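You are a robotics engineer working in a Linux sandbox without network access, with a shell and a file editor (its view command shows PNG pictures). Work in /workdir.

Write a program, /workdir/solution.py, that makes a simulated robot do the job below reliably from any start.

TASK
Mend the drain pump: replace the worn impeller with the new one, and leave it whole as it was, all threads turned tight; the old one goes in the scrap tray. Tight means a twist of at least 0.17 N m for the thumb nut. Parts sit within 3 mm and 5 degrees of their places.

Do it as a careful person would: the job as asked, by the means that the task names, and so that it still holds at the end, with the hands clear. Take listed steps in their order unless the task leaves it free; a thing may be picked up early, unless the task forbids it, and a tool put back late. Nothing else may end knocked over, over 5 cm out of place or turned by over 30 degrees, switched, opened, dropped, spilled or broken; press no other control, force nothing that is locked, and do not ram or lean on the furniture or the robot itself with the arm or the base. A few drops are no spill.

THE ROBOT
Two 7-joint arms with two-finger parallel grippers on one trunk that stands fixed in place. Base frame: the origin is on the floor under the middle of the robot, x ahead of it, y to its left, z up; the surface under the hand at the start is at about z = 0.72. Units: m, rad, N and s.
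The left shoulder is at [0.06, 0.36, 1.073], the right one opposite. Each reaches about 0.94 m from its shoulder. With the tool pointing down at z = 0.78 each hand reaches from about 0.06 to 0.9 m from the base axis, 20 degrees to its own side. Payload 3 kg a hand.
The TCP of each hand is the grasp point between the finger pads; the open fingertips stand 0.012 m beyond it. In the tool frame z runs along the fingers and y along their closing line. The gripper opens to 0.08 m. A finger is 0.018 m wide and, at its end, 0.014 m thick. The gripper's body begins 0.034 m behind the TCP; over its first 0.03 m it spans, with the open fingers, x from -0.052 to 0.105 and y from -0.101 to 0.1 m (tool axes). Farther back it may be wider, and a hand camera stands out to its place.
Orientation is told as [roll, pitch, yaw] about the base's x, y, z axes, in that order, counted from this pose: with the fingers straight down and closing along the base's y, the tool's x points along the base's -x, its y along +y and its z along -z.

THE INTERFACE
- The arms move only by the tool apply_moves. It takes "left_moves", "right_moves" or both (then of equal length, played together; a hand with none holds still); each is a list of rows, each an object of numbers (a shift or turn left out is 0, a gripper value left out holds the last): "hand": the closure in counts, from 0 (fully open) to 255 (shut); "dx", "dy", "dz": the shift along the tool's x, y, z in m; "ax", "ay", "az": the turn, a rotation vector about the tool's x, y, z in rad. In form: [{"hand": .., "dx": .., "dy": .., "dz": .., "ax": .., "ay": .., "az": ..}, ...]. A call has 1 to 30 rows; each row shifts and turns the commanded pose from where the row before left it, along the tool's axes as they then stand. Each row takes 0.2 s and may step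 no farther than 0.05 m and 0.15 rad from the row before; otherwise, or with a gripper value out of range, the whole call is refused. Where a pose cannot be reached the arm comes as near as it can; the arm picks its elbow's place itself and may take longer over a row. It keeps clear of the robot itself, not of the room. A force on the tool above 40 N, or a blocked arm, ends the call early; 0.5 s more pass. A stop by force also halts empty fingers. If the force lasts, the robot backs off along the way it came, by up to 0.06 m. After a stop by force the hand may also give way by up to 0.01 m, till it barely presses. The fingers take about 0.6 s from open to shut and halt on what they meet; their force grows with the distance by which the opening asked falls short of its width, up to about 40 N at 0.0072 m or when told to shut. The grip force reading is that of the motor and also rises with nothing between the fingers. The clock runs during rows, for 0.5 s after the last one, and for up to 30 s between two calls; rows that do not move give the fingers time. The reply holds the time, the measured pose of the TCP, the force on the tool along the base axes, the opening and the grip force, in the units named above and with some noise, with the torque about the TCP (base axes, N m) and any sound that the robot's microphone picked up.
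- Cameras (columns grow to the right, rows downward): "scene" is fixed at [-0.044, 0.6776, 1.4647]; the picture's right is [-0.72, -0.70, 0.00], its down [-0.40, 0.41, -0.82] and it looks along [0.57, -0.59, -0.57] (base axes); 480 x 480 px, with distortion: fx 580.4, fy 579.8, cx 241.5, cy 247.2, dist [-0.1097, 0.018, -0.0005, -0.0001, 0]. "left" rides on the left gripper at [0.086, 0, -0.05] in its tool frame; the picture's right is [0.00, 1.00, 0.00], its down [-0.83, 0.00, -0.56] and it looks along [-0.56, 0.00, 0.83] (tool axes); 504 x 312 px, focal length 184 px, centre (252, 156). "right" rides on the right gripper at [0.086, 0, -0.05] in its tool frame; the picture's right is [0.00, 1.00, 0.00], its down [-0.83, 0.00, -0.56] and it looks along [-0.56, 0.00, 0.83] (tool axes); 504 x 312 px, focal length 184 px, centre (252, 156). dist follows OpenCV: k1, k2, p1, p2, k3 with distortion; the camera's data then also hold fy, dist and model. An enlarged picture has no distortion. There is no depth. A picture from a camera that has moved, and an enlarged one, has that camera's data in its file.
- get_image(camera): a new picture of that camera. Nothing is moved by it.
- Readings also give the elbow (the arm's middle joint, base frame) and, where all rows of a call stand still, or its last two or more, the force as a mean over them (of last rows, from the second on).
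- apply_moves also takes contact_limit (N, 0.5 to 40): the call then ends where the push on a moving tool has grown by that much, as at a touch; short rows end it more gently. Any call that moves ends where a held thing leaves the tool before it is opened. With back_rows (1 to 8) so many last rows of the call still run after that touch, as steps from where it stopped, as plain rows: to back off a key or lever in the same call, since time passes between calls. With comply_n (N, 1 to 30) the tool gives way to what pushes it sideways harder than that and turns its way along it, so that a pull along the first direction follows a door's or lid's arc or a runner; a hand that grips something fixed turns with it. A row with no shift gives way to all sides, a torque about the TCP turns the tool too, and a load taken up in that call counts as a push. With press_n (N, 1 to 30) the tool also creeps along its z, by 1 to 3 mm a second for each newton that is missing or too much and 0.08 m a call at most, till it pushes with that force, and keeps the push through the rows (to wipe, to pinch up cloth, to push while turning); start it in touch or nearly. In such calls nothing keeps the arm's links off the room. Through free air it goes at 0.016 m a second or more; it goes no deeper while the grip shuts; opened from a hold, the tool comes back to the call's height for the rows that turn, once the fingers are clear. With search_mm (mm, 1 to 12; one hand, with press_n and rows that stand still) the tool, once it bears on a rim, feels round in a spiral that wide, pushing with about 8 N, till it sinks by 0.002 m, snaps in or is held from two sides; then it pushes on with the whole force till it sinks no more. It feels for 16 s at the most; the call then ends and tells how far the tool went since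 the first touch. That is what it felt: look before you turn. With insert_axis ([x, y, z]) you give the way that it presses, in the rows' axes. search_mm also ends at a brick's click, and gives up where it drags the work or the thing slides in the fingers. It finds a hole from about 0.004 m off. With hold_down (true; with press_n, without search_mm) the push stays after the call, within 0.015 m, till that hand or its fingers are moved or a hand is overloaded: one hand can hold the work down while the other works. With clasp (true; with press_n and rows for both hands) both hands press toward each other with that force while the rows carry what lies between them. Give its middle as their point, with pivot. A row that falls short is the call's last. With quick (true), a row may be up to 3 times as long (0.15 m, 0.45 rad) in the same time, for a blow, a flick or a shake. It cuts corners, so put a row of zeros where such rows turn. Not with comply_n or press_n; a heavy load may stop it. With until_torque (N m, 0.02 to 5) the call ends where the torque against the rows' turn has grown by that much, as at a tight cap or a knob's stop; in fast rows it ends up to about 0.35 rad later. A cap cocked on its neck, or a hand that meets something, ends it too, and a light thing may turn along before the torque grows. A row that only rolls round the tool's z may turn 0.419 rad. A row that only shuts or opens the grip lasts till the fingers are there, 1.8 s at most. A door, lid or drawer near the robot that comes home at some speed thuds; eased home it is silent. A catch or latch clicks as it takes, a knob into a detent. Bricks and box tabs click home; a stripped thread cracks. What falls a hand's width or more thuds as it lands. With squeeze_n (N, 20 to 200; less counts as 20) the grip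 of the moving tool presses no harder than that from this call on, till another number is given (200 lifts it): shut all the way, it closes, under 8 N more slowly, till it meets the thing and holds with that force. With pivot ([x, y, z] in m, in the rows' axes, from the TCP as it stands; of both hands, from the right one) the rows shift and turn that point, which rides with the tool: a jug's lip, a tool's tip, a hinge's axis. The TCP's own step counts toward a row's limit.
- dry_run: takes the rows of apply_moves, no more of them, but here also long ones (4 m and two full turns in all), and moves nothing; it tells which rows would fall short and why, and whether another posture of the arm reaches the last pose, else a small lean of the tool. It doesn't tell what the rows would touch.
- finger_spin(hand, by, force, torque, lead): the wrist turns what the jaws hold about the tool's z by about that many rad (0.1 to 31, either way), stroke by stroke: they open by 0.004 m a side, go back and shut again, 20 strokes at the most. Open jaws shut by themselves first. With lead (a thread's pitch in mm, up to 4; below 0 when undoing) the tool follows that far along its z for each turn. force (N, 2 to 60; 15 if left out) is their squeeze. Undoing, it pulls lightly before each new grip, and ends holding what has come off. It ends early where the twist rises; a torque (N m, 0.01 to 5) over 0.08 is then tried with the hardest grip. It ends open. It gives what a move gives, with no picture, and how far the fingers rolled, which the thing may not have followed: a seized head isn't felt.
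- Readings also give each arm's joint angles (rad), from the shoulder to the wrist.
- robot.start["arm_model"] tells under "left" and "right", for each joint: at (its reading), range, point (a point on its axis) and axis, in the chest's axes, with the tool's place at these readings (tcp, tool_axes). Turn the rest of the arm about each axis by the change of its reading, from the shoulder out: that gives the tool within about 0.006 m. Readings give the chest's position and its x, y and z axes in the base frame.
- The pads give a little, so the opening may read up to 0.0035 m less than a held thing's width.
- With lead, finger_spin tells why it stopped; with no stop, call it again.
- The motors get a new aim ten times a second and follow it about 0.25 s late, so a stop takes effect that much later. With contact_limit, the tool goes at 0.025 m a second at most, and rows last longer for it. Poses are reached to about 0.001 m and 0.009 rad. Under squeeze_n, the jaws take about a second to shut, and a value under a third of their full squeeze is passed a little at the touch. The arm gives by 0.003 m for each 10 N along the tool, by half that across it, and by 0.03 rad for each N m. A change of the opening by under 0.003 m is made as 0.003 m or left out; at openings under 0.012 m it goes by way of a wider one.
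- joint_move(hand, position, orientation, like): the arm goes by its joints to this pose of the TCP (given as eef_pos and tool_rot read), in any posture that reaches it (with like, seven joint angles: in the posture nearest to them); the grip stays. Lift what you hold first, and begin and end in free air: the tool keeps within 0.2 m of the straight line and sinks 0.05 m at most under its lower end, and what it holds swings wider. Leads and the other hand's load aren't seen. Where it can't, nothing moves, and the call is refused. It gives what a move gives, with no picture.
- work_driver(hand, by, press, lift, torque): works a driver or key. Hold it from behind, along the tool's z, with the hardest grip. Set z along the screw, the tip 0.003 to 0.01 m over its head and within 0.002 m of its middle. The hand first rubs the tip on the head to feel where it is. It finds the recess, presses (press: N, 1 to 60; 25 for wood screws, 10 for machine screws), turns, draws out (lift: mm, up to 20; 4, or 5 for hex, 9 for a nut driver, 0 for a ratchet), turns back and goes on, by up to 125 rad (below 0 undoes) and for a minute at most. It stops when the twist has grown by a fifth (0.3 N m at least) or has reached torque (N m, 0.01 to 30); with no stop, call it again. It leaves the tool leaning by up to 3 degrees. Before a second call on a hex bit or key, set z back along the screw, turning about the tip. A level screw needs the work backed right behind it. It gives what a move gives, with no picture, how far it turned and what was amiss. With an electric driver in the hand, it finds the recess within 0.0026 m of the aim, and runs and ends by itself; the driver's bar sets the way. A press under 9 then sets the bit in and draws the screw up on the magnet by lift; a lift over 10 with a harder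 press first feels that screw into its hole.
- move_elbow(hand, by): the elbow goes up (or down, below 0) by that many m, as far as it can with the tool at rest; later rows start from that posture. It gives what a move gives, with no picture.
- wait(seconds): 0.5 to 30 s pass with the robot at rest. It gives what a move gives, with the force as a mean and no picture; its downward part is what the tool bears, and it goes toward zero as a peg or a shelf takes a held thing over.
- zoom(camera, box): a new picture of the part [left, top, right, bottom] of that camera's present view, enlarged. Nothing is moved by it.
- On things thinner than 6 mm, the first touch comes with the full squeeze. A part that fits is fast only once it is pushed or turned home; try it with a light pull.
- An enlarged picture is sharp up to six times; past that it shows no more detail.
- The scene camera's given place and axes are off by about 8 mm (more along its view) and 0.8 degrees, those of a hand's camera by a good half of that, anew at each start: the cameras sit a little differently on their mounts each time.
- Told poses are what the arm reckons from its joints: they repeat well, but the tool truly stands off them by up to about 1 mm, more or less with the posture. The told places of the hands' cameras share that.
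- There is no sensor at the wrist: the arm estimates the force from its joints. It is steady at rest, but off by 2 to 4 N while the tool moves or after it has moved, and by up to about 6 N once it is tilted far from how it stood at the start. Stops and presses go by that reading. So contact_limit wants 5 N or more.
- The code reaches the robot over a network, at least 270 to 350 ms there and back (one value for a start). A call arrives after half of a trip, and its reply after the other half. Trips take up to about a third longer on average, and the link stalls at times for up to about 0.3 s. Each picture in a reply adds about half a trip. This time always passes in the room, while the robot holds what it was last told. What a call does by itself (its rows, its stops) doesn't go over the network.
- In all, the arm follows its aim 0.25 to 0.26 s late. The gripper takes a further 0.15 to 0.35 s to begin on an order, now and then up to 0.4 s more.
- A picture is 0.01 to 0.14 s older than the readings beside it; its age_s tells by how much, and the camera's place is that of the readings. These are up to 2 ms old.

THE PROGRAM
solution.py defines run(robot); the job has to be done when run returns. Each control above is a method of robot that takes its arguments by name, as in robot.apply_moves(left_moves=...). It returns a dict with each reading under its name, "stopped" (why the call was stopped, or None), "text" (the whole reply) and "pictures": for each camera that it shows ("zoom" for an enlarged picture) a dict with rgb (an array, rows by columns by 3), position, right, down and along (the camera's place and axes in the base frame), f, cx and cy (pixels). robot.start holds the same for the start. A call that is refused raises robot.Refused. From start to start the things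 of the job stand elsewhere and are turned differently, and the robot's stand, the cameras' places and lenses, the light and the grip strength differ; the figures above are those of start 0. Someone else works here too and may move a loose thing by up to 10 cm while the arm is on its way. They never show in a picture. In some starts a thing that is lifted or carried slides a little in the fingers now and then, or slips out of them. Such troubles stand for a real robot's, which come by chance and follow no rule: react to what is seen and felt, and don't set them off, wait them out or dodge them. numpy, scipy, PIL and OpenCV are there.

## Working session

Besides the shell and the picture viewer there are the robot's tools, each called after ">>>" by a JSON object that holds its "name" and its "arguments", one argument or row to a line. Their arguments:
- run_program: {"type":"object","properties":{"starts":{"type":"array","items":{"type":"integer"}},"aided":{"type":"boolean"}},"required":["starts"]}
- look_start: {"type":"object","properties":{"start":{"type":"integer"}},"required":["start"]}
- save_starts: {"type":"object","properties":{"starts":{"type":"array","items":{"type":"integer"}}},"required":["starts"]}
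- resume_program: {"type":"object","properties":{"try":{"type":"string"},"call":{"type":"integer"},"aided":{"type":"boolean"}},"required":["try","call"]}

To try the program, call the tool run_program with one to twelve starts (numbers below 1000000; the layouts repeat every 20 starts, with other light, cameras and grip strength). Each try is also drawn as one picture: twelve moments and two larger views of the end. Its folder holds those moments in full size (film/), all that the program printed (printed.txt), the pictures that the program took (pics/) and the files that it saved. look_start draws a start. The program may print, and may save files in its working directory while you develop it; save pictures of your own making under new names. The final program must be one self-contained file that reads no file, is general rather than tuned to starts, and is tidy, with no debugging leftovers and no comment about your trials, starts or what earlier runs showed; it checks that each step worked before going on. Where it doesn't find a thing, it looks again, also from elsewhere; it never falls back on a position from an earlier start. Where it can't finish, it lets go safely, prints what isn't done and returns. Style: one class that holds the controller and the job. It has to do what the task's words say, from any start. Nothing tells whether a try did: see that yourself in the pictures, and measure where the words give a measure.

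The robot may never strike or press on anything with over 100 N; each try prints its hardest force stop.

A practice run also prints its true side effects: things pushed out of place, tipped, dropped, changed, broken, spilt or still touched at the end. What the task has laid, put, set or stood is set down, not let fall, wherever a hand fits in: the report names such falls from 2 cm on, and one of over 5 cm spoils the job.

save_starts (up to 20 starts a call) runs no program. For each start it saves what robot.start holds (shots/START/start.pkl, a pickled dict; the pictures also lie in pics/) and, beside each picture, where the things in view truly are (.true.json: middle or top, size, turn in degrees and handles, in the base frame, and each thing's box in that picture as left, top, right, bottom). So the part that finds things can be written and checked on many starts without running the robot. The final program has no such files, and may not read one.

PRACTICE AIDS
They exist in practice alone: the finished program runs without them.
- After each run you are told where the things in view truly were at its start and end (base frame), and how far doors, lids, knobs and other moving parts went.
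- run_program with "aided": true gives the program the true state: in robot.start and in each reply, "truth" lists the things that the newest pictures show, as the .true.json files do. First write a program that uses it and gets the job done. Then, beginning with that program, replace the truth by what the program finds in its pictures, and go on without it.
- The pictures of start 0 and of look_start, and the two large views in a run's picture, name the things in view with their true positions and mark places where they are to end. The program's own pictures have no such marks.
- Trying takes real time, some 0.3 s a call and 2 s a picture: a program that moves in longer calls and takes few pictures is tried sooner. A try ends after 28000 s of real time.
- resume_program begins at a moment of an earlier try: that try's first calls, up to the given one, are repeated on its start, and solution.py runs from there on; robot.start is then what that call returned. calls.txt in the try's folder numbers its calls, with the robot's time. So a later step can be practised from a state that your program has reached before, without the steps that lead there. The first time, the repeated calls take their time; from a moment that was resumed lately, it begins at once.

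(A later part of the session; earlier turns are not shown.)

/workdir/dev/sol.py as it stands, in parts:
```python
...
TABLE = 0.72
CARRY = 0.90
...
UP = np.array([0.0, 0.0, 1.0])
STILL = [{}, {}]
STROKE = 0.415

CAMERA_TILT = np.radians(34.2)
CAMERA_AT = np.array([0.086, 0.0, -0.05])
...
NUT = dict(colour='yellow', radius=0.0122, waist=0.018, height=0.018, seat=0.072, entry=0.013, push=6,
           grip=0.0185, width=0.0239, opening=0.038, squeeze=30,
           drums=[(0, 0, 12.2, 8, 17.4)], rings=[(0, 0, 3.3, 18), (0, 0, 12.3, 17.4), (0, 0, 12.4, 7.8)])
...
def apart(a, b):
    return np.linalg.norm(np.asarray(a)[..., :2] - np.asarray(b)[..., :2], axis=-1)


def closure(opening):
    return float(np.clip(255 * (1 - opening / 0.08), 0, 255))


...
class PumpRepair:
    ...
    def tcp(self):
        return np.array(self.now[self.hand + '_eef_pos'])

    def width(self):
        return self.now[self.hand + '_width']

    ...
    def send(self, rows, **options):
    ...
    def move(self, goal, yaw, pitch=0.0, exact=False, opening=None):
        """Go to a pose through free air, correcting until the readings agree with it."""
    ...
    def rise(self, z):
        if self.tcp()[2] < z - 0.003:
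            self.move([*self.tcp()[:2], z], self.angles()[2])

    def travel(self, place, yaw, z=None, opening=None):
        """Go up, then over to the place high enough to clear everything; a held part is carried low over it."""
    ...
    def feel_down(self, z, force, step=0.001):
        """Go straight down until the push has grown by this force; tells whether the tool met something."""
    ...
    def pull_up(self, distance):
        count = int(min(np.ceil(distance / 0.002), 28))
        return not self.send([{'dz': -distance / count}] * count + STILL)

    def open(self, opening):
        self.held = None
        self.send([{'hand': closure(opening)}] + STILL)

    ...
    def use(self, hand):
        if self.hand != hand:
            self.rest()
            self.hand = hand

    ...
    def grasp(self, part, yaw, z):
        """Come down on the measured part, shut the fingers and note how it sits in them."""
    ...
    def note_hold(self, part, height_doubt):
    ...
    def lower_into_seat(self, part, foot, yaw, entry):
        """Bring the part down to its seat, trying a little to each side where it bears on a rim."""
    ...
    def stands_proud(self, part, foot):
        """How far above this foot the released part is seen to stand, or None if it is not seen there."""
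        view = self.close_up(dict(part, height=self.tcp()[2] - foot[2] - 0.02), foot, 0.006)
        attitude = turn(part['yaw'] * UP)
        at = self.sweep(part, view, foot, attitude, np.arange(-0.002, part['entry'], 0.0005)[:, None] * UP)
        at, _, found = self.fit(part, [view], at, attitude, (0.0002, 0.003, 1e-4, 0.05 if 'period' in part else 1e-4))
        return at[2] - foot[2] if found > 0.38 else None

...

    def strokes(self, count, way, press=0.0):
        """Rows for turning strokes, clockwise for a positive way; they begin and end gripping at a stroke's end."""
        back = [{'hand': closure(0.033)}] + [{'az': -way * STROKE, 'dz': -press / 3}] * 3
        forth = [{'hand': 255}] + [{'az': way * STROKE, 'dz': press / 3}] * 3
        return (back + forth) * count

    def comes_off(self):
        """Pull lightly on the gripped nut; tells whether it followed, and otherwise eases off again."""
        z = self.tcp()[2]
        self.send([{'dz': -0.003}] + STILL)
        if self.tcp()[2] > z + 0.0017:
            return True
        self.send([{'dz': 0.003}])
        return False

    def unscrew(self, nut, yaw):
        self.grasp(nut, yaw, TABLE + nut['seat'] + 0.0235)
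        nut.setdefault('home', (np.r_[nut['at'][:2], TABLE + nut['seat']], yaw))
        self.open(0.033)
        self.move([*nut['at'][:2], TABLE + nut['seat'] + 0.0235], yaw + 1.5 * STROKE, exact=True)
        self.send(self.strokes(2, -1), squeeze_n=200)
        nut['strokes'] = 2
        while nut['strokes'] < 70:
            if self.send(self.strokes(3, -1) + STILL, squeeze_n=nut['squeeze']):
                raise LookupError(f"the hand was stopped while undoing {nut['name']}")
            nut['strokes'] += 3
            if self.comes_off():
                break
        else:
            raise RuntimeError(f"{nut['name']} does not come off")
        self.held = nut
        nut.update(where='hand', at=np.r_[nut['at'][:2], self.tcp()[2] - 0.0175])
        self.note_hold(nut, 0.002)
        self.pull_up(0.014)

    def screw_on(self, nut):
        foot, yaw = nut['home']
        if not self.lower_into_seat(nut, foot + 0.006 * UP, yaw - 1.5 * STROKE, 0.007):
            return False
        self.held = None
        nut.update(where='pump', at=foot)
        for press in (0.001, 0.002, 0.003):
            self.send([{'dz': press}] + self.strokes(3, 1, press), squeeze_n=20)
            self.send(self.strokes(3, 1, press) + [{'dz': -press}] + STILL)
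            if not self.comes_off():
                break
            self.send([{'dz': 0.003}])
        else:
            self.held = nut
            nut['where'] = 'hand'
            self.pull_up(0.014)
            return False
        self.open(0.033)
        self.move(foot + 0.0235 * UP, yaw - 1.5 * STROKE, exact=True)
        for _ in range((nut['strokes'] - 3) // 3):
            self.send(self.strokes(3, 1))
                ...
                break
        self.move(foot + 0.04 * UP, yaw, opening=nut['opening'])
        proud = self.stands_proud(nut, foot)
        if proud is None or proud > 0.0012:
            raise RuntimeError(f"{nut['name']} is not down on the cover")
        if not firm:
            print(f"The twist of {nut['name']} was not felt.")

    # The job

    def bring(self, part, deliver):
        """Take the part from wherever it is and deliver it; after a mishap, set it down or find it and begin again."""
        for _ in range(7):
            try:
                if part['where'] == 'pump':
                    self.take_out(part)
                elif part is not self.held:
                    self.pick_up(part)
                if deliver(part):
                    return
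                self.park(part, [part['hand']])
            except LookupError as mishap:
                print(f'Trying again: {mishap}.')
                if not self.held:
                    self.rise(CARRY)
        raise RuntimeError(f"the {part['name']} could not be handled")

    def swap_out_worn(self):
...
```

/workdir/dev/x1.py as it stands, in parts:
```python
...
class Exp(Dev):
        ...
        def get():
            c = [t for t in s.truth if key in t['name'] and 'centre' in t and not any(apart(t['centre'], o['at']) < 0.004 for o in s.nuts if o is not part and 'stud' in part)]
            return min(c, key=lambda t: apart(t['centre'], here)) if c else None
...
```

```bash
cd /workdir; python3 - <<'EOF'
p='dev/sol.py'; s=open(p).read()
old=s[s.index("    def strokes(self, count, way, press=0.0):"):s.index("    def comes_off(self):")]
new='''    def strokes(self, nut, count, way, squeeze, press=0.0):
        """Turn the nut stroke by stroke, clockwise for a positive way; ends gripping it. A stop is centred anew."""
        back = [{'hand': closure(0.033)}] + [{'az': -way * STROKE, 'dz': -press / 3}] * 3
        forth = [{'hand': 255}] + [{'az': way * STROKE, 'dz': press / 3}] * 3
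        z = self.tcp()[2]
        for _ in range(4):
            if not self.send([{'dz': press}] + (back + forth) * count + [{'dz': -press}] + STILL, squeeze_n=squeeze):
                return
            self.centre_on(nut, way, z)
        raise LookupError(f"the hand was stopped while turning {nut['name']}")

    def centre_on(self, nut, way, z=TABLE + NUT['seat'] + NUT['turning']):
        foot, yaw = nut['home']
        self.open(0.033)
        self.move([*foot[:2], z], yaw - 1.5 * way * STROKE, exact=True)

'''
s=s.replace(old,new)
old=s[s.index("    def unscrew(self, nut, yaw):"):s.index("    # The job")]
new='''    def unscrew(self, nut, yaw):
        self.grasp(nut, yaw, nut['at'][2] + nut['turning'])
        nut.setdefault('home', (np.r_[nut['at'][:2], TABLE + nut['seat']], yaw))
        self.centre_on(nut, -1)
        for done in range(0, 75, 3):
            self.strokes(nut, 3, -1, 200 if done % 39 == 0 else nut['squeeze'])
            if done and self.comes_off():
                break
        else:
            raise RuntimeError(f"{nut['name']} does not come off")
        self.held = nut
        nut.update(where='hand', at=np.r_[nut['at'][:2], self.tcp()[2] - 0.0175], strokes=max(done, nut.get('strokes', 0)))
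        self.note_hold(nut, 0.002)
        self.pull_up(0.014)

    def screw_on(self, nut):
        foot, yaw = nut['home']
        if not self.lower_into_seat(nut, foot + 0.006 * UP, yaw - 1.5 * STROKE, 0.007):
            return False
        self.held = None
        nut.update(where='pump', at=foot)
        for press in (0.001, 0.002, 0.003):
            self.strokes(nut, 3, 1, 20, press)
            self.strokes(nut, 3, 1, 20, press)
            if not self.comes_off():
                break
            self.send([{'dz': 0.003}] + STILL)
        else:
            self.held = nut
            nut['where'] = 'hand'
            self.pull_up(0.014)
            return False
        self.centre_on(nut, 1)
        for _ in range(nut['strokes'] // 3):
            self.strokes(nut, 3, 1, 20)
        self.open(nut['opening'])
        return True

    def tighten(self, nut):
        """Turn on with a firm grip until the wrist has felt the twist twice, then see that the nut is right down."""
        foot, yaw = nut['home']
        self.use(nut['hand'])
        if apart(self.tcp(), foot) > 0.003:
            self.travel(foot, yaw, opening=nut['opening'])
            self.move(foot + 0.04 * UP, yaw, exact=True)
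            self.feel_down(foot[2] + nut['turning'], 10, 0.003)
        felt = 0
        for _ in range(5):
            self.centre_on(nut, 1)
            self.strokes(nut, 2, 1, 36)
            self.centre_on(nut, -0.6)
            self.now = self.robot.finger_spin(hand=self.hand, by=0.8, torque=TIGHT, force=36, lead=1.0)
            felt += any(word in (self.now['stopped'] or '') for word in ('twist', 'too hard'))
            if felt == 2:
                break
        self.move(foot + 0.04 * UP, yaw, opening=nut['opening'])
        proud = self.stands_proud(nut, foot)
        if proud is None or proud > 0.0012:
            raise RuntimeError(f"{nut['name']} is not down on the cover")
        if not felt:
            print(f"The twist of {nut['name']} could not be felt.")

'''
s=s.replace(old,new)
s=s.replace("STROKE = 0.415\n","STROKE = 0.415\nTIGHT = 0.2\n")
s=s.replace("grip=0.0185, width=0.0239,","grip=0.0185, turning=0.0235, width=0.0239,")
s=s.replace('''                if not self.held:
                    self.rise(CARRY)
        raise RuntimeError(f"the {part['name']} could not be handled")''','''                if not self.held:
                    self.open(max(self.width(), part['opening']))
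                    self.rise(CARRY)
        raise RuntimeError(f"the {part['name']} could not be handled")''')
open(p,'w').write(s)
EOF
grep -n "strokes'\]" dev/sol_v3.py; grep -h "unscrew" runs/025_start1/log.txt | head -3; grep -n "apply_moves" runs/025_start1/calls.txt | sed -n 60,75p | cut -c1-200
```

```text
877:        nut['strokes'] = 2
878:        while nut['strokes'] < 70:
881:            nut['strokes'] += 3
910:        for _ in range((nut['strokes'] - 3) // 3):
    unscrew left ['thumb nut 1', -3.1491] -> None tcp [450.2, 79.7, 832.6] yaw -144.7 F [-0.9, 0.1, -1.1] w 0.0241 g 26.7 
    unscrew left ['thumb nut 2', -1.0547] -> None tcp [360.0, 131.5, 832.4] yaw -24.5 F [-0.7, 0.8, -1.1] w 0.0238 g 26.9 
    unscrew right ['thumb nut 3', 1.0442] -> None tcp [360.3, 28.0, 833.0] yaw 95.9 F [-1.4, -1.9, -2.8] w 0.024 g 26.1 
81:81 238.5 s apply_moves
82:82 240.1 s apply_moves
84:84 243.3 s apply_moves
85:85 245.9 s apply_moves
86:86 252.5 s apply_moves
87:87 259.3 s apply_moves
88:88 263.4 s apply_moves
89:89 265.0 s apply_moves
90:90 266.7 s apply_moves
91:91 269.0 s apply_moves
92:92 272.0 s apply_moves
94:94 274.7 s apply_moves
95:95 276.2 s apply_moves
96:96 277.7 s apply_moves
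98:98 281.0 s apply_moves
99:99 283.3 s apply_moves
```

```bash
cd /workdir; sed -i 's/self.centre_on(nut, -0.6)/self.centre_on(nut, -1)/' dev/sol.py; sed -n '/# The thumb nuts/,/# The job/p' dev/sol.py; grep -n "TIGHT\|turning=\|def find_tray" dev/sol.py; cat dev/sol.py dev/tail.py > solution.py; python3 -c "import ast;ast.parse(open('solution.py').read())"
```

```text
    # The thumb nuts

    def strokes(self, nut, count, way, squeeze, press=0.0):
        """Turn the nut stroke by stroke, clockwise for a positive way; ends gripping it. A stop is centred anew."""
        back = [{'hand': closure(0.033)}] + [{'az': -way * STROKE, 'dz': -press / 3}] * 3
        forth = [{'hand': 255}] + [{'az': way * STROKE, 'dz': press / 3}] * 3
        z = self.tcp()[2]
        for _ in range(4):
            if not self.send([{'dz': press}] + (back + forth) * count + [{'dz': -press}] + STILL, squeeze_n=squeeze):
                return
            self.centre_on(nut, way, z)
        raise LookupError(f"the hand was stopped while turning {nut['name']}")

    def centre_on(self, nut, way, z=TABLE + NUT['seat'] + NUT['turning']):
        foot, yaw = nut['home']
        self.open(0.033)
        self.move([*foot[:2], z], yaw - 1.5 * way * STROKE, exact=True)

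    def comes_off(self):
        """Pull lightly on the gripped nut; tells whether it followed, and otherwise eases off again."""
        z = self.tcp()[2]
        self.send([{'dz': -0.003}] + STILL)
        if self.tcp()[2] > z + 0.0017:
            return True
        self.send([{'dz': 0.003}])
        return False

    def unscrew(self, nut, yaw):
        self.grasp(nut, yaw, nut['at'][2] + nut['turning'])
        nut.setdefault('home', (np.r_[nut['at'][:2], TABLE + nut['seat']], yaw))
        self.centre_on(nut, -1)
        for done in range(0, 75, 3):
            self.strokes(nut, 3, -1, 200 if done % 39 == 0 else nut['squeeze'])
            if done and self.comes_off():
                break
        else:
            raise RuntimeError(f"{nut['name']} does not come off")
        self.held = nut
        nut.update(where='hand', at=np.r_[nut['at'][:2], self.tcp()[2] - 0.0175], strokes=max(done, nut.get('strokes', 0)))
        self.note_hold(nut, 0.002)
        self.pull_up(0.014)

    def screw_on(self, nut):
        foot, yaw = nut['home']
        if not self.lower_into_seat(nut, foot + 0.006 * UP, yaw - 1.5 * STROKE, 0.007):
            return False
        self.held = None
        nut.update(where='pump', at=foot)
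        for press in (0.001, 0.002, 0.003):
            self.strokes(nut, 3, 1, 20, press)
            self.strokes(nut, 3, 1, 20, press)
            if not self.comes_off():
                break
            self.send([{'dz': 0.003}] + STILL)
        else:
            self.held = nut
            nut['where'] = 'hand'
            self.pull_up(0.014)
            return False
        self.centre_on(nut, 1)
        for _ in range(nut['strokes'] // 3):
            self.strokes(nut, 3, 1, 20)
        self.open(nut['opening'])
        return True

    def tighten(self, nut):
        """Turn on with a firm grip until the wrist has felt the twist twice, then see that the nut is right down."""
        foot, yaw = nut['home']
        self.use(nut['hand'])
        if apart(self.tcp(), foot) > 0.003:
            self.travel(foot, yaw, opening=nut['opening'])
            self.move(foot + 0.04 * UP, yaw, exact=True)
            self.feel_down(foot[2] + nut['turning'], 10, 0.003)
        felt = 0
        for _ in range(5):
            self.centre_on(nut, 1)
            self.strokes(nut, 2, 1, 36)
            self.centre_on(nut, -1)
            self.now = self.robot.finger_spin(hand=self.hand, by=0.8, torque=TIGHT, force=36, lead=1.0)
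            felt += any(word in (self.now['stopped'] or '') for word in ('twist', 'too hard'))
            if felt == 2:
                break
        self.move(foot + 0.04 * UP, yaw, opening=nut['opening'])
        proud = self.stands_proud(nut, foot)
        if proud is None or proud > 0.0012:
            raise RuntimeError(f"{nut['name']} is not down on the cover")
        if not felt:
            print(f"The twist of {nut['name']} could not be felt.")

    # The job
18:TIGHT = 0.2
53:           grip=0.0185, turning=0.0235, width=0.0239, opening=0.038, squeeze=30,
780:    def find_tray(self):
940:            self.now = self.robot.finger_spin(hand=self.hand, by=0.8, torque=TIGHT, force=36, lead=1.0)
```

>>> {"name": "run_program", "arguments": {
  "starts": [0,2,5,15,16,17,18,19,107,112,113,103],
  "aided": true
}}

```text
start 0: the program ran to its end; ended at 2200 s after 724 calls; force stops 1, the hardest at 40 N; side effects: none; picture: runs/027_start0/film.png
truly, at the start (base frame, m): new impeller middle [0.424, -0.059, 0.735], turned -13.0 degrees; grey pump cover middle [0.405, 0.13, 0.822], turned -90.0 degrees; thumb nut middle [0.45, 0.13, 0.801], turned -90.0 degrees; thumb nut middle [0.36, 0.182, 0.801], turned -90.0 degrees; thumb nut middle [0.36, 0.078, 0.801], turned -90.0 degrees; scrap tray top [0.289, -0.008, 0.724], turned -2.0 degrees; pump leaflet middle [0.597, 0.064, 0.853], turned -88.0 degrees; scrap tray middle [0.289, -0.008, 0.735], turned -2.0 degrees
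truly, at the end (base frame, m): grey pump cover middle [0.406, 0.131, 0.822], turned -90.0 degrees; thumb nut middle [0.45, 0.13, 0.801], turned -102.0 degrees; thumb nut middle [0.36, 0.182, 0.801], turned -9.0 degrees; thumb nut middle [0.36, 0.078, 0.801], turned -22.0 degrees; worn impeller middle [0.289, -0.006, 0.739], turned -107.0 degrees; scrap tray top [0.289, -0.008, 0.724], turned -2.0 degrees
The pump is mended.

start 2: the program ran to its end; ended at 1990 s after 772 calls; force stops 8, the hardest at 159 N; side effects: none; picture: runs/027_start2/film.png
truly, at the start (base frame, m): new impeller middle [0.501, 0.249, 0.735], turned 116.0 degrees; yellow strainer middle [0.39, 0.23, 0.809], turned -90.0 degrees; grey pump cover middle [0.405, 0.23, 0.822], turned -90.0 degrees; thumb nut middle [0.45, 0.23, 0.801], turned -90.0 degrees; thumb nut middle [0.36, 0.282, 0.801], turned -90.0 degrees; thumb nut middle [0.36, 0.178, 0.801], turned -90.0 degrees; scrap tray top [0.395, 0.031, 0.724], turned -113.0 degrees; scrap tray middle [0.395, 0.031, 0.735], turned -113.0 degrees; pump leaflet middle [0.74, 0.216, 0.853], turned -98.0 degrees
truly, at the end (base frame, m): wear plate middle [0.39, 0.229, 0.789], turned -90.0 degrees; grey pump cover middle [0.406, 0.23, 0.822], turned -90.0 degrees; thumb nut middle [0.45, 0.23, 0.801], turned -97.0 degrees; thumb nut middle [0.36, 0.282, 0.802], turned 104.0 degrees; worn impeller middle [0.397, 0.03, 0.739], turned -105.0 degrees; scrap tray top [0.395, 0.031, 0.724], turned -113.0 degrees
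Trying again: the thumb nut 2 slipped out of the fingers.
Trying again: the thumb nut 2 slipped out of the fingers.
Trying again: the hand was stopped while turning thumb nut 2.
Trying again: the thumb nut 2 is not between the fingers.
Trying again: the thumb nut 2 is not between the fingers.
Trying again: the thumb nut 2 is not between the fingers.
solution.py:266: RuntimeWarning: divide by zero encountered in scalar divide
  return not self.send([{'dz': -distance / count}] * count + STILL)
Trying again: the thumb nut 2 slipped out of the fingers.
Stopped: the thumb nut 2 could not be handled. Not done: refit thumb nut 2; refit thumb nut 3; tighten thumb nut 3; tighten thumb nut 2; tighten thumb nut 1.

start 5: the program ran to its end; ended at 2263 s after 747 calls; force stops 1, the hardest at 50 N; side effects: none; picture: runs/027_start5/film.png
truly, at the start (base frame, m): new impeller middle [0.466, 0.063, 0.735], turned -14.0 degrees; yellow strainer middle [0.39, 0.13, 0.809], turned -90.0 degrees; grey pump cover middle [0.405, 0.13, 0.822], turned -90.0 degrees; thumb nut middle [0.45, 0.13, 0.801], turned -90.0 degrees; thumb nut middle [0.36, 0.182, 0.801], turned -90.0 degrees; thumb nut middle [0.36, 0.078, 0.801], turned -90.0 degrees; scrap tray top [0.448, -0.083, 0.724], turned -72.0 degrees; scrap tray middle [0.448, -0.083, 0.735], turned -72.0 degrees
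truly, at the end (base frame, m): yellow strainer middle [0.39, 0.131, 0.809], turned -90.0 degrees; grey pump cover middle [0.406, 0.131, 0.822], turned -90.0 degrees; thumb nut middle [0.45, 0.13, 0.801], turned -109.0 degrees; thumb nut middle [0.36, 0.182, 0.801], turned 2.0 degrees; thumb nut middle [0.36, 0.078, 0.801], turned -10.0 degrees; worn impeller middle [0.449, -0.082, 0.739], turned -105.0 degrees; scrap tray top [0.448, -0.083, 0.724], turned -72.0 degrees
Trying again: the thumb nut 3 slipped out of the fingers.
The pump is mended.

start 15: the program ran to its end; ended at 44 s after 21 calls; force stops 2, the hardest at 63 N; side effects: none; picture: runs/027_start15/film.png
truly, at the start (base frame, m): new impeller middle [0.67, 0.057, 0.735], turned -104.0 degrees; yellow strainer middle [0.54, -0.02, 0.809], turned -90.0 degrees; grey pump cover middle [0.555, -0.02, 0.822], turned -90.0 degrees; thumb nut middle [0.6, -0.02, 0.801], turned -90.0 degrees; thumb nut middle [0.51, 0.032, 0.801], turned -90.0 degrees; thumb nut middle [0.51, -0.072, 0.801], turned -90.0 degrees; scrap tray top [0.69, -0.1, 0.724], turned 12.0 degrees; scrap tray middle [0.69, -0.1, 0.735], turned 12.0 degrees
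truly, at the end (base frame, m): new impeller middle [0.67, 0.057, 0.735], turned -104.0 degrees; yellow strainer middle [0.54, -0.02, 0.809], turned -90.0 degrees; grey pump cover middle [0.555, -0.02, 0.822], turned -90.0 degrees; thumb nut middle [0.6, -0.02, 0.801], turned -90.0 degrees; thumb nut middle [0.51, 0.032, 0.801], turned -90.0 degrees; thumb nut middle [0.51, -0.072, 0.801], turned -90.0 degrees; scrap tray top [0.69, -0.1, 0.724], turned 12.0 degrees
Stopped: the left hand was stopped on its way. Not done: find the pump, the new impeller and the scrap tray; take off thumb nut 1; take off thumb nut 2; take off thumb nut 3; take off cover; take off strainer; take off wear plate; take off shaft cap; scrap the worn impeller; fit the new impeller; refit shaft cap; refit wear plate; refit strainer; refit cover; refit thumb nut 1; refit thumb nut 2; refit thumb nut 3; tighten thumb nut 3; tighten thumb nut 2; tighten thumb nut 1.
The hand could not be cleared: the left hand was stopped on its way.

start 16: the program ran to its end; ended at 2251 s after 692 calls; force stops 0; side effects: none; picture: runs/027_start16/film.png
truly, at the start (base frame, m): new impeller middle [0.376, -0.019, 0.735], turned 13.0 degrees; grey pump cover middle [0.455, 0.08, 0.822], turned -90.0 degrees; thumb nut middle [0.5, 0.08, 0.801], turned -90.0 degrees; thumb nut middle [0.41, 0.132, 0.801], turned -90.0 degrees; thumb nut middle [0.41, 0.028, 0.801], turned -90.0 degrees; scrap tray top [0.56, -0.105, 0.724], turned 141.0 degrees; pump leaflet middle [0.791, 0.198, 0.853], turned -99.0 degrees; scrap tray middle [0.56, -0.105, 0.735], turned 141.0 degrees
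truly, at the end (base frame, m): grey pump cover middle [0.456, 0.081, 0.822], turned -90.0 degrees; thumb nut middle [0.5, 0.08, 0.801], turned -106.0 degrees; thumb nut middle [0.41, 0.132, 0.801], turned 1.0 degrees; thumb nut middle [0.41, 0.028, 0.801], turned -14.0 degrees; worn impeller middle [0.56, -0.106, 0.739], turned -105.0 degrees; scrap tray top [0.56, -0.105, 0.724], turned 141.0 degrees
The pump is mended.

start 17: the program ran to its end; ended at 2282 s after 730 calls; force stops 2, the hardest at 40 N; side effects: none; picture: runs/027_start17/film.png
truly, at the start (base frame, m): new impeller middle [0.539, 0.048, 0.735], turned -27.0 degrees; grey pump cover middle [0.455, 0.13, 0.822], turned -90.0 degrees; thumb nut middle [0.5, 0.13, 0.801], turned -90.0 degrees; thumb nut middle [0.41, 0.182, 0.801], turned -90.0 degrees; thumb nut middle [0.41, 0.078, 0.801], turned -90.0 degrees; scrap tray top [0.562, -0.102, 0.724], turned -51.0 degrees; scrap tray middle [0.562, -0.102, 0.735], turned -51.0 degrees; pump leaflet middle [0.793, 0.152, 0.853], turned -96.0 degrees
truly, at the end (base frame, m): grey pump cover middle [0.456, 0.13, 0.822], turned -90.0 degrees; thumb nut middle [0.5, 0.13, 0.801], turned -109.0 degrees; thumb nut middle [0.41, 0.182, 0.801], turned -9.0 degrees; thumb nut middle [0.41, 0.078, 0.801], turned -22.0 degrees; worn impeller middle [0.563, -0.101, 0.739], turned -73.0 degrees; scrap tray top [0.562, -0.102, 0.724], turned -51.0 degrees
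The pump is mended.

start 18: the program ran to its end; ended at 2177 s after 746 calls; force stops 1, the hardest at 88 N; side effects: none; picture: runs/027_start18/film.png
truly, at the start (base frame, m): new impeller middle [0.467, -0.036, 0.735], turned -99.0 degrees; yellow strainer middle [0.39, 0.13, 0.809], turned -90.0 degrees; grey pump cover middle [0.405, 0.13, 0.822], turned -90.0 degrees; thumb nut middle [0.45, 0.13, 0.801], turned -90.0 degrees; thumb nut middle [0.36, 0.182, 0.801], turned -90.0 degrees; thumb nut middle [0.36, 0.078, 0.801], turned -90.0 degrees; scrap tray top [0.367, -0.185, 0.724], turned -64.0 degrees; pump leaflet middle [0.659, 0.155, 0.853], turned -103.0 degrees; scrap tray middle [0.367, -0.185, 0.735], turned -64.0 degrees
truly, at the end (base frame, m): yellow strainer middle [0.39, 0.13, 0.809], turned -91.0 degrees; grey pump cover middle [0.406, 0.13, 0.822], turned -90.0 degrees; thumb nut middle [0.45, 0.13, 0.801], turned -103.0 degrees; thumb nut middle [0.36, 0.182, 0.801], turned -15.0 degrees; thumb nut middle [0.36, 0.078, 0.801], turned -21.0 degrees; worn impeller middle [0.365, -0.182, 0.739], turned -74.0 degrees; scrap tray top [0.367, -0.185, 0.724], turned -64.0 degrees
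The pump is mended.

start 19: the program ran to its end; ended at 2183 s after 735 calls; force stops 0; side effects: none; picture: runs/027_start19/film.png
truly, at the start (base frame, m): new impeller middle [0.487, 0.067, 0.735], turned -153.0 degrees; yellow strainer middle [0.49, 0.18, 0.809], turned -90.0 degrees; grey pump cover middle [0.505, 0.18, 0.822], turned -90.0 degrees; thumb nut middle [0.55, 0.18, 0.801], turned -90.0 degrees; thumb nut middle [0.46, 0.232, 0.801], turned -90.0 degrees; thumb nut middle [0.46, 0.128, 0.801], turned -90.0 degrees; scrap tray top [0.401, -0.153, 0.724], turned -89.0 degrees; scrap tray middle [0.401, -0.153, 0.735], turned -89.0 degrees; pump leaflet middle [0.753, 0.292, 0.853], turned -97.0 degrees
truly, at the end (base frame, m): yellow strainer middle [0.49, 0.18, 0.809], turned -91.0 degrees; grey pump cover middle [0.506, 0.18, 0.822], turned -90.0 degrees; thumb nut middle [0.55, 0.18, 0.801], turned -106.0 degrees; thumb nut middle [0.46, 0.232, 0.801], turned -1.0 degrees; thumb nut middle [0.46, 0.128, 0.801], turned -10.0 degrees; worn impeller middle [0.399, -0.155, 0.739], turned -105.0 degrees; scrap tray top [0.401, -0.153, 0.724], turned -89.0 degrees
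The pump is mended.

start 107: the program ran to its end; ended at 2300 s after 735 calls; force stops 0; side effects: none; picture: runs/027_start107/film.png
truly, at the start (base frame, m): new impeller middle [0.459, 0.133, 0.735], turned -31.0 degrees; yellow strainer middle [0.59, 0.13, 0.809], turned -90.0 degrees; grey pump cover middle [0.605, 0.13, 0.822], turned -90.0 degrees; thumb nut middle [0.65, 0.13, 0.801], turned -90.0 degrees; thumb nut middle [0.56, 0.182, 0.801], turned -90.0 degrees; thumb nut middle [0.56, 0.078, 0.801], turned -90.0 degrees; scrap tray top [0.603, -0.206, 0.724], turned -22.0 degrees; scrap tray middle [0.603, -0.206, 0.735], turned -22.0 degrees
truly, at the end (base frame, m): yellow strainer middle [0.59, 0.131, 0.809], turned -90.0 degrees; grey pump cover middle [0.606, 0.131, 0.822], turned -90.0 degrees; thumb nut middle [0.65, 0.13, 0.801], turned -173.0 degrees; thumb nut middle [0.56, 0.182, 0.801], turned -40.0 degrees; thumb nut middle [0.56, 0.078, 0.801], turned -25.0 degrees; worn impeller middle [0.605, -0.206, 0.739], turned -74.0 degrees; scrap tray top [0.603, -0.206, 0.724], turned -22.0 degrees
The pump is mended.

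start 112: the program ran to its end; ended at 2317 s after 775 calls; force stops 0; side effects: none; picture: runs/027_start112/film.png
truly, at the start (base frame, m): new impeller middle [0.58, 0.208, 0.735], turned 166.0 degrees; yellow strainer middle [0.54, 0.08, 0.809], turned -90.0 degrees; grey pump cover middle [0.555, 0.08, 0.822], turned -90.0 degrees; thumb nut middle [0.6, 0.08, 0.801], turned -90.0 degrees; thumb nut middle [0.51, 0.132, 0.801], turned -90.0 degrees; thumb nut middle [0.51, 0.028, 0.801], turned -90.0 degrees; scrap tray top [0.667, -0.25, 0.724], turned -108.0 degrees; scrap tray middle [0.667, -0.25, 0.735], turned -108.0 degrees
truly, at the end (base frame, m): yellow strainer middle [0.54, 0.081, 0.809], turned -90.0 degrees; grey pump cover middle [0.556, 0.08, 0.822], turned -90.0 degrees; thumb nut middle [0.6, 0.08, 0.801], turned -111.0 degrees; thumb nut middle [0.51, 0.132, 0.801], turned 0.0 degrees; thumb nut middle [0.51, 0.028, 0.801], turned -16.0 degrees; worn impeller middle [0.664, -0.248, 0.739], turned -106.0 degrees; scrap tray top [0.667, -0.25, 0.724], turned -108.0 degrees
Trying again: the cover slipped out of the fingers.
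Trying again: the thumb nut 2 slipped out of the fingers.
The pump is mended.

start 113: the program ran to its end; ended at 2273 s after 714 calls; force stops 0; side effects: none; picture: runs/027_start113/film.png
truly, at the start (base frame, m): new impeller middle [0.469, 0.196, 0.735], turned 75.0 degrees; yellow strainer middle [0.39, 0.03, 0.809], turned -90.0 degrees; grey pump cover middle [0.405, 0.03, 0.822], turned -90.0 degrees; thumb nut middle [0.45, 0.03, 0.801], turned -90.0 degrees; thumb nut middle [0.36, 0.082, 0.801], turned -90.0 degrees; thumb nut middle [0.36, -0.022, 0.801], turned -90.0 degrees; scrap tray top [0.383, -0.233, 0.724], turned -73.0 degrees; pump leaflet middle [0.678, -0.055, 0.853], turned -90.0 degrees; scrap tray middle [0.383, -0.233, 0.735], turned -73.0 degrees
truly, at the end (base frame, m): grey pump cover middle [0.406, 0.03, 0.822], turned -90.0 degrees; thumb nut middle [0.45, 0.03, 0.801], turned -162.0 degrees; thumb nut middle [0.36, 0.082, 0.801], turned -53.0 degrees; thumb nut middle [0.36, -0.022, 0.801], turned -71.0 degrees; worn impeller middle [0.384, -0.234, 0.739], turned -106.0 degrees; scrap tray top [0.383, -0.233, 0.724], turned -73.0 degrees
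The pump is mended.

start 103: the program ran to its end; ended at 2121 s after 714 calls; force stops 0; side effects: none; picture: runs/027_start103/film.png
truly, at the start (base frame, m): new impeller middle [0.422, -0.173, 0.735], turned 66.0 degrees; yellow strainer middle [0.44, 0.13, 0.809], turned -90.0 degrees; grey pump cover middle [0.455, 0.13, 0.822], turned -90.0 degrees; thumb nut middle [0.5, 0.13, 0.801], turned -90.0 degrees; thumb nut middle [0.41, 0.182, 0.801], turned -90.0 degrees; thumb nut middle [0.41, 0.078, 0.801], turned -90.0 degrees; scrap tray top [0.389, -0.061, 0.724], turned 9.0 degrees; pump leaflet middle [0.73, -0.004, 0.853], turned -100.0 degrees; scrap tray middle [0.389, -0.061, 0.735], turned 9.0 degrees
truly, at the end (base frame, m): yellow strainer middle [0.44, 0.13, 0.809], turned -91.0 degrees; grey pump cover middle [0.456, 0.13, 0.822], turned -90.0 degrees; thumb nut middle [0.5, 0.13, 0.801], turned -108.0 degrees; thumb nut middle [0.41, 0.182, 0.801], turned -5.0 degrees; thumb nut middle [0.41, 0.078, 0.801], turned -13.0 degrees; worn impeller middle [0.389, -0.062, 0.739], turned -74.0 degrees; scrap tray top [0.389, -0.061, 0.724], turned 9.0 degrees
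The pump is mended.
```

```bash
cd /workdir; for s in 16 113; do echo start $s; sed -n '/tighten thumb nut 3/,$p' runs/027_start$s/log.txt | cut -c1-190 | grep -v "^    travel" | tail -40; done
```

```text
start 16
== tighten thumb nut 3 t 1938.5 #586
      ! #596 finger_spin fingers rolled: 0.035 | stopped: the twist at the wrist rose to the torque asked for [0.4107, 0.0282, 0.8152] [0.3, -2.6, 0.1] 0.0376
        truth [([0.41, 0.028, 0.801], -14.0, 0)]
      ! #611 finger_spin fingers rolled: 0.017 | stopped: the twist at the wrist rose to the torque asked for [0.4108, 0.0284, 0.8163] [0.8, -0.4, -0.6] 0.0372
        truth [([0.41, 0.028, 0.801], -14.0, 0)]
      fit stands_proud pic 88 #614 [410.3, 27.9, 791.4] d [0.04, -0.08, 0.41] yaw -95.3 lean 0.0 q 0.90 [([0.41, 0.028, 0.801], -14.0, 0)]
    stands_proud right ['thumb nut 3', [0.4102, 0.028, 0.792]] -> -0.0006 tcp [410.1, 27.6, 831.8] yaw 59.7 F [0.2, -3.1, -1.8] w 0.0372 g 0.1 
== tighten thumb nut 2 t 2018.1 #614
    feel_down left [0.8155, 10, 0.003] -> False tcp [409.9, 131.3, 815.3] yaw -60.3 F [1.4, -1.9, -0.4] w 0.0382 g 0.0 
      ! #636 finger_spin fingers rolled: 0.244 | stopped: the twist at the wrist rose to the torque asked for [0.4101, 0.1321, 0.8162] [1.2, -0.9, -0.6] 0.0372
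        truth [([0.41, 0.132, 0.801], 1.0, 0)]
      ! #649 finger_spin fingers rolled: 0.349 | stopped: the twist at the wrist rose to the torque asked for [0.4101, 0.1322, 0.8151] [0.9, -0.5, -1.4] 0.0376
        truth [([0.41, 0.132, 0.801], 1.0, 0)]
      fit stands_proud pic 89 #652 [410.0, 132.2, 791.8] d [-0.07, 0.02, 0.31] yaw 24.1 lean 0.0 q 0.90 [([0.41, 0.132, 0.801], 1.0, 0)]
    stands_proud left ['thumb nut 2', [0.4101, 0.1322, 0.792]] -> -0.0002 tcp [410.2, 131.9, 831.6] yaw -60.3 F [1.2, 0.5, -0.5] w 0.0376 g 0.1 
== tighten thumb nut 1 t 2140.2 #652
    feel_down left [0.8155, 10, 0.003] -> False tcp [499.9, 80.5, 815.4] yaw -180.2 F [1.2, -1.7, 0.1] w 0.0376 g 0.0 
      ! #669 finger_spin fingers rolled: 0.017 | stopped: the twist at the wrist rose to the torque asked for [0.5007, 0.0805, 0.8153] [0.0, -1.0, -1.0] 0.0376
        truth [([0.5, 0.08, 0.801], -107.0, 0)]
      ! #686 finger_spin fingers rolled: 0.017 | stopped: the twist at the wrist rose to the torque asked for [0.5001, 0.0801, 0.8163] [2.3, -0.3, -1.4] 0.0374
        truth [([0.5, 0.08, 0.801], -106.0, 0)]
      fit stands_proud pic 90 #689 [500.1, 80.3, 791.2] d [0.06, -0.14, 0.21] yaw 144.4 lean 0.0 q 0.84 [([0.5, 0.08, 0.801], -106.0, 0)]
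    stands_proud left ['thumb nut 1', [0.5, 0.0804, 0.792]] -> -0.0008 tcp [500.0, 80.3, 832.1] yaw -180.4 F [0.9, -0.8, -1.6] w 0.0374 g 0.0 
end 2250.5 pics 90 cpu 12
start 113
== tighten thumb nut 3 t 1960.4 #609
      ! #625 finger_spin fingers rolled: 0.035 | stopped: the twist at the wrist rose to the torque asked for [0.3607, -0.0217, 0.8164] [1.2, -0.3, 0.5] 0.0364
        truth [([0.36, -0.022, 0.801], -71.0, 0)]
      ! #637 finger_spin fingers rolled: 0.035 | stopped: the twist at the wrist rose to the torque asked for [0.3608, -0.0219, 0.8153] [1.4, 1.0, 1.0] 0.0376
        truth [([0.36, -0.022, 0.801], -72.0, 0)]
      fit stands_proud pic 85 #640 [360.7, -21.8, 791.3] d [0.2, -0.19, 0.35] yaw -95.0 lean 0.0 q 0.87 [([0.36, -0.022, 0.801], -72.0, 0)]
    stands_proud right ['thumb nut 3', [0.3605, -0.0216, 0.792]] -> -0.0007 tcp [360.2, -21.2, 831.4] yaw 59.8 F [1.1, -0.3, 0.8] w 0.0376 g 0.1 
== tighten thumb nut 2 t 2044.0 #640
    feel_down left [0.8155, 10, 0.003] -> False tcp [360.4, 81.7, 815.0] yaw -60.2 F [-1.4, -0.4, 0.1] w 0.0377 g 0.0 
      ! #665 finger_spin fingers rolled: 0.017 | stopped: the twist at the wrist rose to the torque asked for [0.3596, 0.0824, 0.8162] [-0.4, -2.9, -0.9] 0.0372
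        truth [([0.36, 0.082, 0.801], -53.0, 0)]
      ! #677 finger_spin fingers rolled: 0.035 | stopped: the twist at the wrist rose to the torque asked for [0.3601, 0.082, 0.8157] [-0.6, -2.7, -1.2] 0.0376
        truth [([0.36, 0.082, 0.801], -53.0, 0)]
      fit stands_proud pic 86 #680 [360.0, 82.4, 792.0] d [-0.11, -0.01, 0.55] yaw 24.6 lean 0.0 q 0.86 [([0.36, 0.082, 0.801], -53.0, 0)]
    stands_proud left ['thumb nut 2', [0.3601, 0.0824, 0.792]] -> 0.0 tcp [359.6, 82.2, 831.5] yaw -60.0 F [0.6, -3.1, -1.9] w 0.0376 g 0.0 
== tighten thumb nut 1 t 2171.4 #680
    feel_down left [0.8155, 10, 0.003] -> False tcp [450.8, 29.7, 814.9] yaw -180.3 F [-0.5, -2.4, -0.7] w 0.0376 g 0.0 
      ! #691 finger_spin fingers rolled: 0.017 | stopped: the twist at the wrist rose to the torque asked for [0.4506, 0.0304, 0.8153] [1.1, -1.7, -1.4] 0.0376
        truth [([0.45, 0.03, 0.801], -162.0, 0)]
      ! #708 finger_spin fingers rolled: 0.035 | stopped: the twist at the wrist rose to the torque asked for [0.4497, 0.03, 0.816] [0.0, -2.2, -2.3] 0.0372
        truth [([0.45, 0.03, 0.801], -162.0, 0)]
      fit stands_proud pic 87 #711 [450.7, 29.8, 792.1] d [0.03, 0.12, 0.11] yaw 144.6 lean 0.0 q 0.86 [([0.45, 0.03, 0.801], -162.0, 0)]
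    stands_proud left ['thumb nut 1', [0.4507, 0.0297, 0.792]] -> 0.0001 tcp [450.8, 29.4, 831.4] yaw -180.1 F [0.2, -2.5, -2.3] w 0.0372 g 0.0 
end 2272.8 pics 87 cpu 11
```

```bash
cd /workdir; cat runs/027_start15/log.txt | cut -c1-220; cat runs/027_start15/calls.txt | tail -8; for s in 0 5 17 18; do echo start $s; grep -B4 -A2 "passed its limit" runs/027_start$s/log.txt | cut -c1-230; done
```

```text
== find the pump, the new impeller and the scrap tray t 0.0 #0
    travel right [[0.42, -0.58], 0.0, 1.02] -> None tcp [419.4, -580.1, 1019.5] yaw -0.2 F [0.7, 0.2, -0.9] w 0.0801 g 0.1 
      fit calibrate pic 9 #18 [539.9, -19.7, 720.0] d [-0.37, -0.37, -0.01] yaw 0.0 lean 0.0 q 0.75 
      ! #20 apply_moves stopped in row 27 (left hand): the force on the tool passed its limit at 63 N (the readings are from after the stop); the commande [0.4289, 0.5526, 1.0189] [3.7, -4.4, -0.9] 0.0801
    travel raised LookupError('the left hand was stopped on its way') #20
      ! #21 apply_moves stopped in row 2 (left hand): the force on the tool passed its limit at 51 N (the readings are from after the stop); the commanded [0.4302, 0.5532, 1.0185] [1.4, -6.0, -1.3] 0.0801
    travel raised LookupError('the left hand was stopped on its way') #21
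end 43.5 pics 10 cpu 1
14 25.8 s zoom
15 30.6 s apply_moves
16 30.9 s zoom
17 34.1 s apply_moves
18 34.5 s zoom
19 35.1 s get_image
20 42.2 s apply_moves
21 43.5 s apply_moves
start 0
    note_hold left ['wear plate', 0.0003] -> None tcp [411.3, -206.0, 744.3] yaw -0.1 F [0.4, 2.0, 1.9] w 0.031 g 39.9 off [-0.05, 0.05, 24.0]
    travel left [[0.3899, 0.1298, 0.778], -0.002] -> None tcp [390.8, 129.5, 845.2] yaw -0.1 F [-0.7, 0.9, -2.0] w 0.031 g 39.8 
      fit look_at_hold pic 62 #414 [390.0, 129.8, 789.5] d [0.01, -0.07, 0.04] yaw 0.1 lean 0.3 q 0.88 [([0.39, 0.13, 0.8], -90.0, 0)]
    hold_is_unchanged left ['wear plate'] -> True tcp [390.0, 129.8, 813.5] yaw -0.1 F [-0.9, 2.9, 1.5] w 0.031 g 40.2 
      ! #415 apply_moves stopped in row 25 (left hand): the force on the tool passed its limit at 40 N (the readings are from after the stop); the commande [0.3904, 0.1298, 0.8002] [-1.4, 1.6, 0.1] 0.0313
    feel_down left [0.7872, 26, 0.0008] -> True tcp [390.4, 129.8, 800.2] yaw -0.1 F [-1.4, 1.8, 0.3] w 0.0313 g 40.4 
      fit stands_proud pic 63 #419 [390.0, 129.9, 778.8] d [0.04, 0.11, -0.21] yaw 0.1 lean 0.0 q 0.80 [([0.39, 0.13, 0.789], -90.0, 0)]
start 5
    note_hold left ['new impeller', 0.0003] -> None tcp [464.9, 63.3, 754.7] yaw -208.8 F [-1.4, -0.8, -0.3] w 0.015 g 31.8 off [0.75, 0.1, 34.7]
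    travel left [[0.3899, 0.1305, 0.7643], 0.2416] -> None tcp [389.5, 130.9, 850.8] yaw 13.8 F [1.0, -1.9, -0.1] w 0.015 g 31.4 
      fit look_at_hold pic 55 #380 [389.9, 130.5, 808.5] d [-0.37, -0.05, 0.41] yaw -150.9 lean 0.4 q 0.79 [([0.39, 0.13, 0.823], -152.0, 0)]
    hold_is_unchanged left ['new impeller'] -> True tcp [391.0, 130.7, 842.8] yaw 13.6 F [0.8, 0.0, 0.1] w 0.015 g 32.1 
      ! #381 apply_moves stopped in row 29 (left hand): the force on the tool passed its limit at 50 N (the readings are from after the stop); the commande [0.3919, 0.1302, 0.7945] [-0.7, -1.3, -1.3] 0.015
    feel_down left [0.7833, 28, 0.0008] -> True tcp [391.9, 130.2, 794.5] yaw 13.6 F [-1.7, -0.3, -0.8] w 0.015 g 32.3 
      fit stands_proud pic 56 #385 [390.0, 130.3, 764.0] d [0.06, -0.2, -0.28] yaw 27.5 lean 0.0 q 0.78 [([0.39, 0.13, 0.779], -153.0, 0)]
start 17
      ! #348 apply_moves stopped in row 14 (left hand): the force on the tool changed by as much as was asked; the commanded pose now lies on the row's lin [0.441, 0.1298, 0.825] [0.8, -3.8, -3.3] 0.015
    feel_down left [0.7827, 28, 0.0008] -> True tcp [441.1, 129.8, 825.0] yaw -14.9 F [2.4, -4.7, -3.7] w 0.015 g 35.4 
      fit stands_proud pic 52 #352 [439.6, 130.6, 792.9] d [-0.06, -0.22, 0.05] yaw -29.3 lean 0.0 q 0.64 [([0.44, 0.13, 0.807], -29.0, 4)]
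    stands_proud left ['new impeller', [0.4396, 0.1308, 0.7643]] -> 0.0286 tcp [438.4, 131.6, 843.5] yaw -14.9 F [1.7, -1.8, 0.9] w 0.0269 g 0.0 
      ! #354 apply_moves stopped in row 27 (left hand): the force on the tool passed its limit at 40 N (the readings are from after the stop); the commande [0.4386, 0.1313, 0.789] [-1.4, -0.7, -0.3] 0.0221
    feel_down left [0.7747, 30] -> True tcp [438.7, 131.0, 789.0] yaw -14.9 F [-1.1, -0.6, -1.0] w 0.0221 g 0.1 
      fit stands_proud pic 53 #357 [439.6, 130.6, 764.7] d [-0.02, -0.25, 0.36] yaw -28.4 lean 0.0 q 0.80 [([0.44, 0.13, 0.779], -28.0, 0)]
--
    note_hold left ['wear plate', 0.0003] -> None tcp [629.7, 178.2, 743.7] yaw 0.0 F [-0.8, -2.1, -2.1] w 0.0313 g 34.9 off [0.54, 0.2, 23.36]
    travel left [[0.4395, 0.1308, 0.778], 0.0] -> None tcp [439.7, 130.5, 844.7] yaw 0.0 F [1.6, -1.0, -1.8] w 0.0313 g 34.9 
      fit look_at_hold pic 62 #407 [439.7, 131.0, 790.6] d [0.01, -0.02, 0.07] yaw -0.1 lean 0.5 q 0.86 [([0.44, 0.131, 0.801], -90.0, 0)]
    hold_is_unchanged left ['wear plate'] -> True tcp [440.2, 130.8, 813.9] yaw -0.1 F [0.2, -1.4, -0.7] w 0.0313 g 34.9 
      ! #408 apply_moves stopped in row 25 (left hand): the force on the tool passed its limit at 40 N (the readings are from after the stop); the commande [0.4409, 0.1299, 0.8011] [0.4, -1.0, -0.7] 0.0313
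    feel_down left [0.7865, 26, 0.0008] -> True tcp [440.8, 130.3, 799.8] yaw -0.1 F [0.3, -2.1, -0.2] w 0.0313 g 34.7 
      fit stands_proud pic 63 #412 [439.4, 130.5, 778.1] d [-0.09, -0.37, 0.15] yaw 0.0 lean 0.0 q 0.82 [([0.44, 0.13, 0.789], -90.0, 0)]
start 18
    note_hold left ['wear plate', 0.0003] -> None tcp [256.1, -73.9, 743.7] yaw -0.2 F [1.2, 0.1, 0.9] w 0.0312 g 39.8 off [0.02, -0.13, 22.57]
    travel left [[0.3902, 0.1302, 0.778], -0.005] -> None tcp [389.6, 130.1, 843.7] yaw -0.3 F [0.9, -0.7, 0.0] w 0.0312 g 40.0 
      fit look_at_hold pic 61 #401 [390.5, 129.9, 789.9] d [0.17, -0.02, 0.02] yaw 0.1 lean 0.7 q 0.90 [([0.391, 0.129, 0.8], -90.0, 0)]
    hold_is_unchanged left ['wear plate'] -> True tcp [390.3, 130.1, 812.5] yaw -0.3 F [-0.5, 0.4, 0.4] w 0.0312 g 39.4 
      ! #402 apply_moves stopped in row 19 (left hand): the force on the tool passed its limit at 88 N (the readings are from after the stop); the commande [0.391, 0.1303, 0.8007] [0.4, 1.3, 0.4] 0.0312
    feel_down left [0.7857, 26, 0.0008] -> True tcp [391.0, 130.3, 800.7] yaw -0.3 F [0.9, 1.0, -1.0] w 0.0312 g 39.7 
      fit stands_proud pic 62 #406 [390.3, 130.3, 779.1] d [0.08, 0.12, 0.08] yaw 0.1 lean 0.0 q 0.77 [([0.391, 0.13, 0.789], -90.0, 0)]
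```

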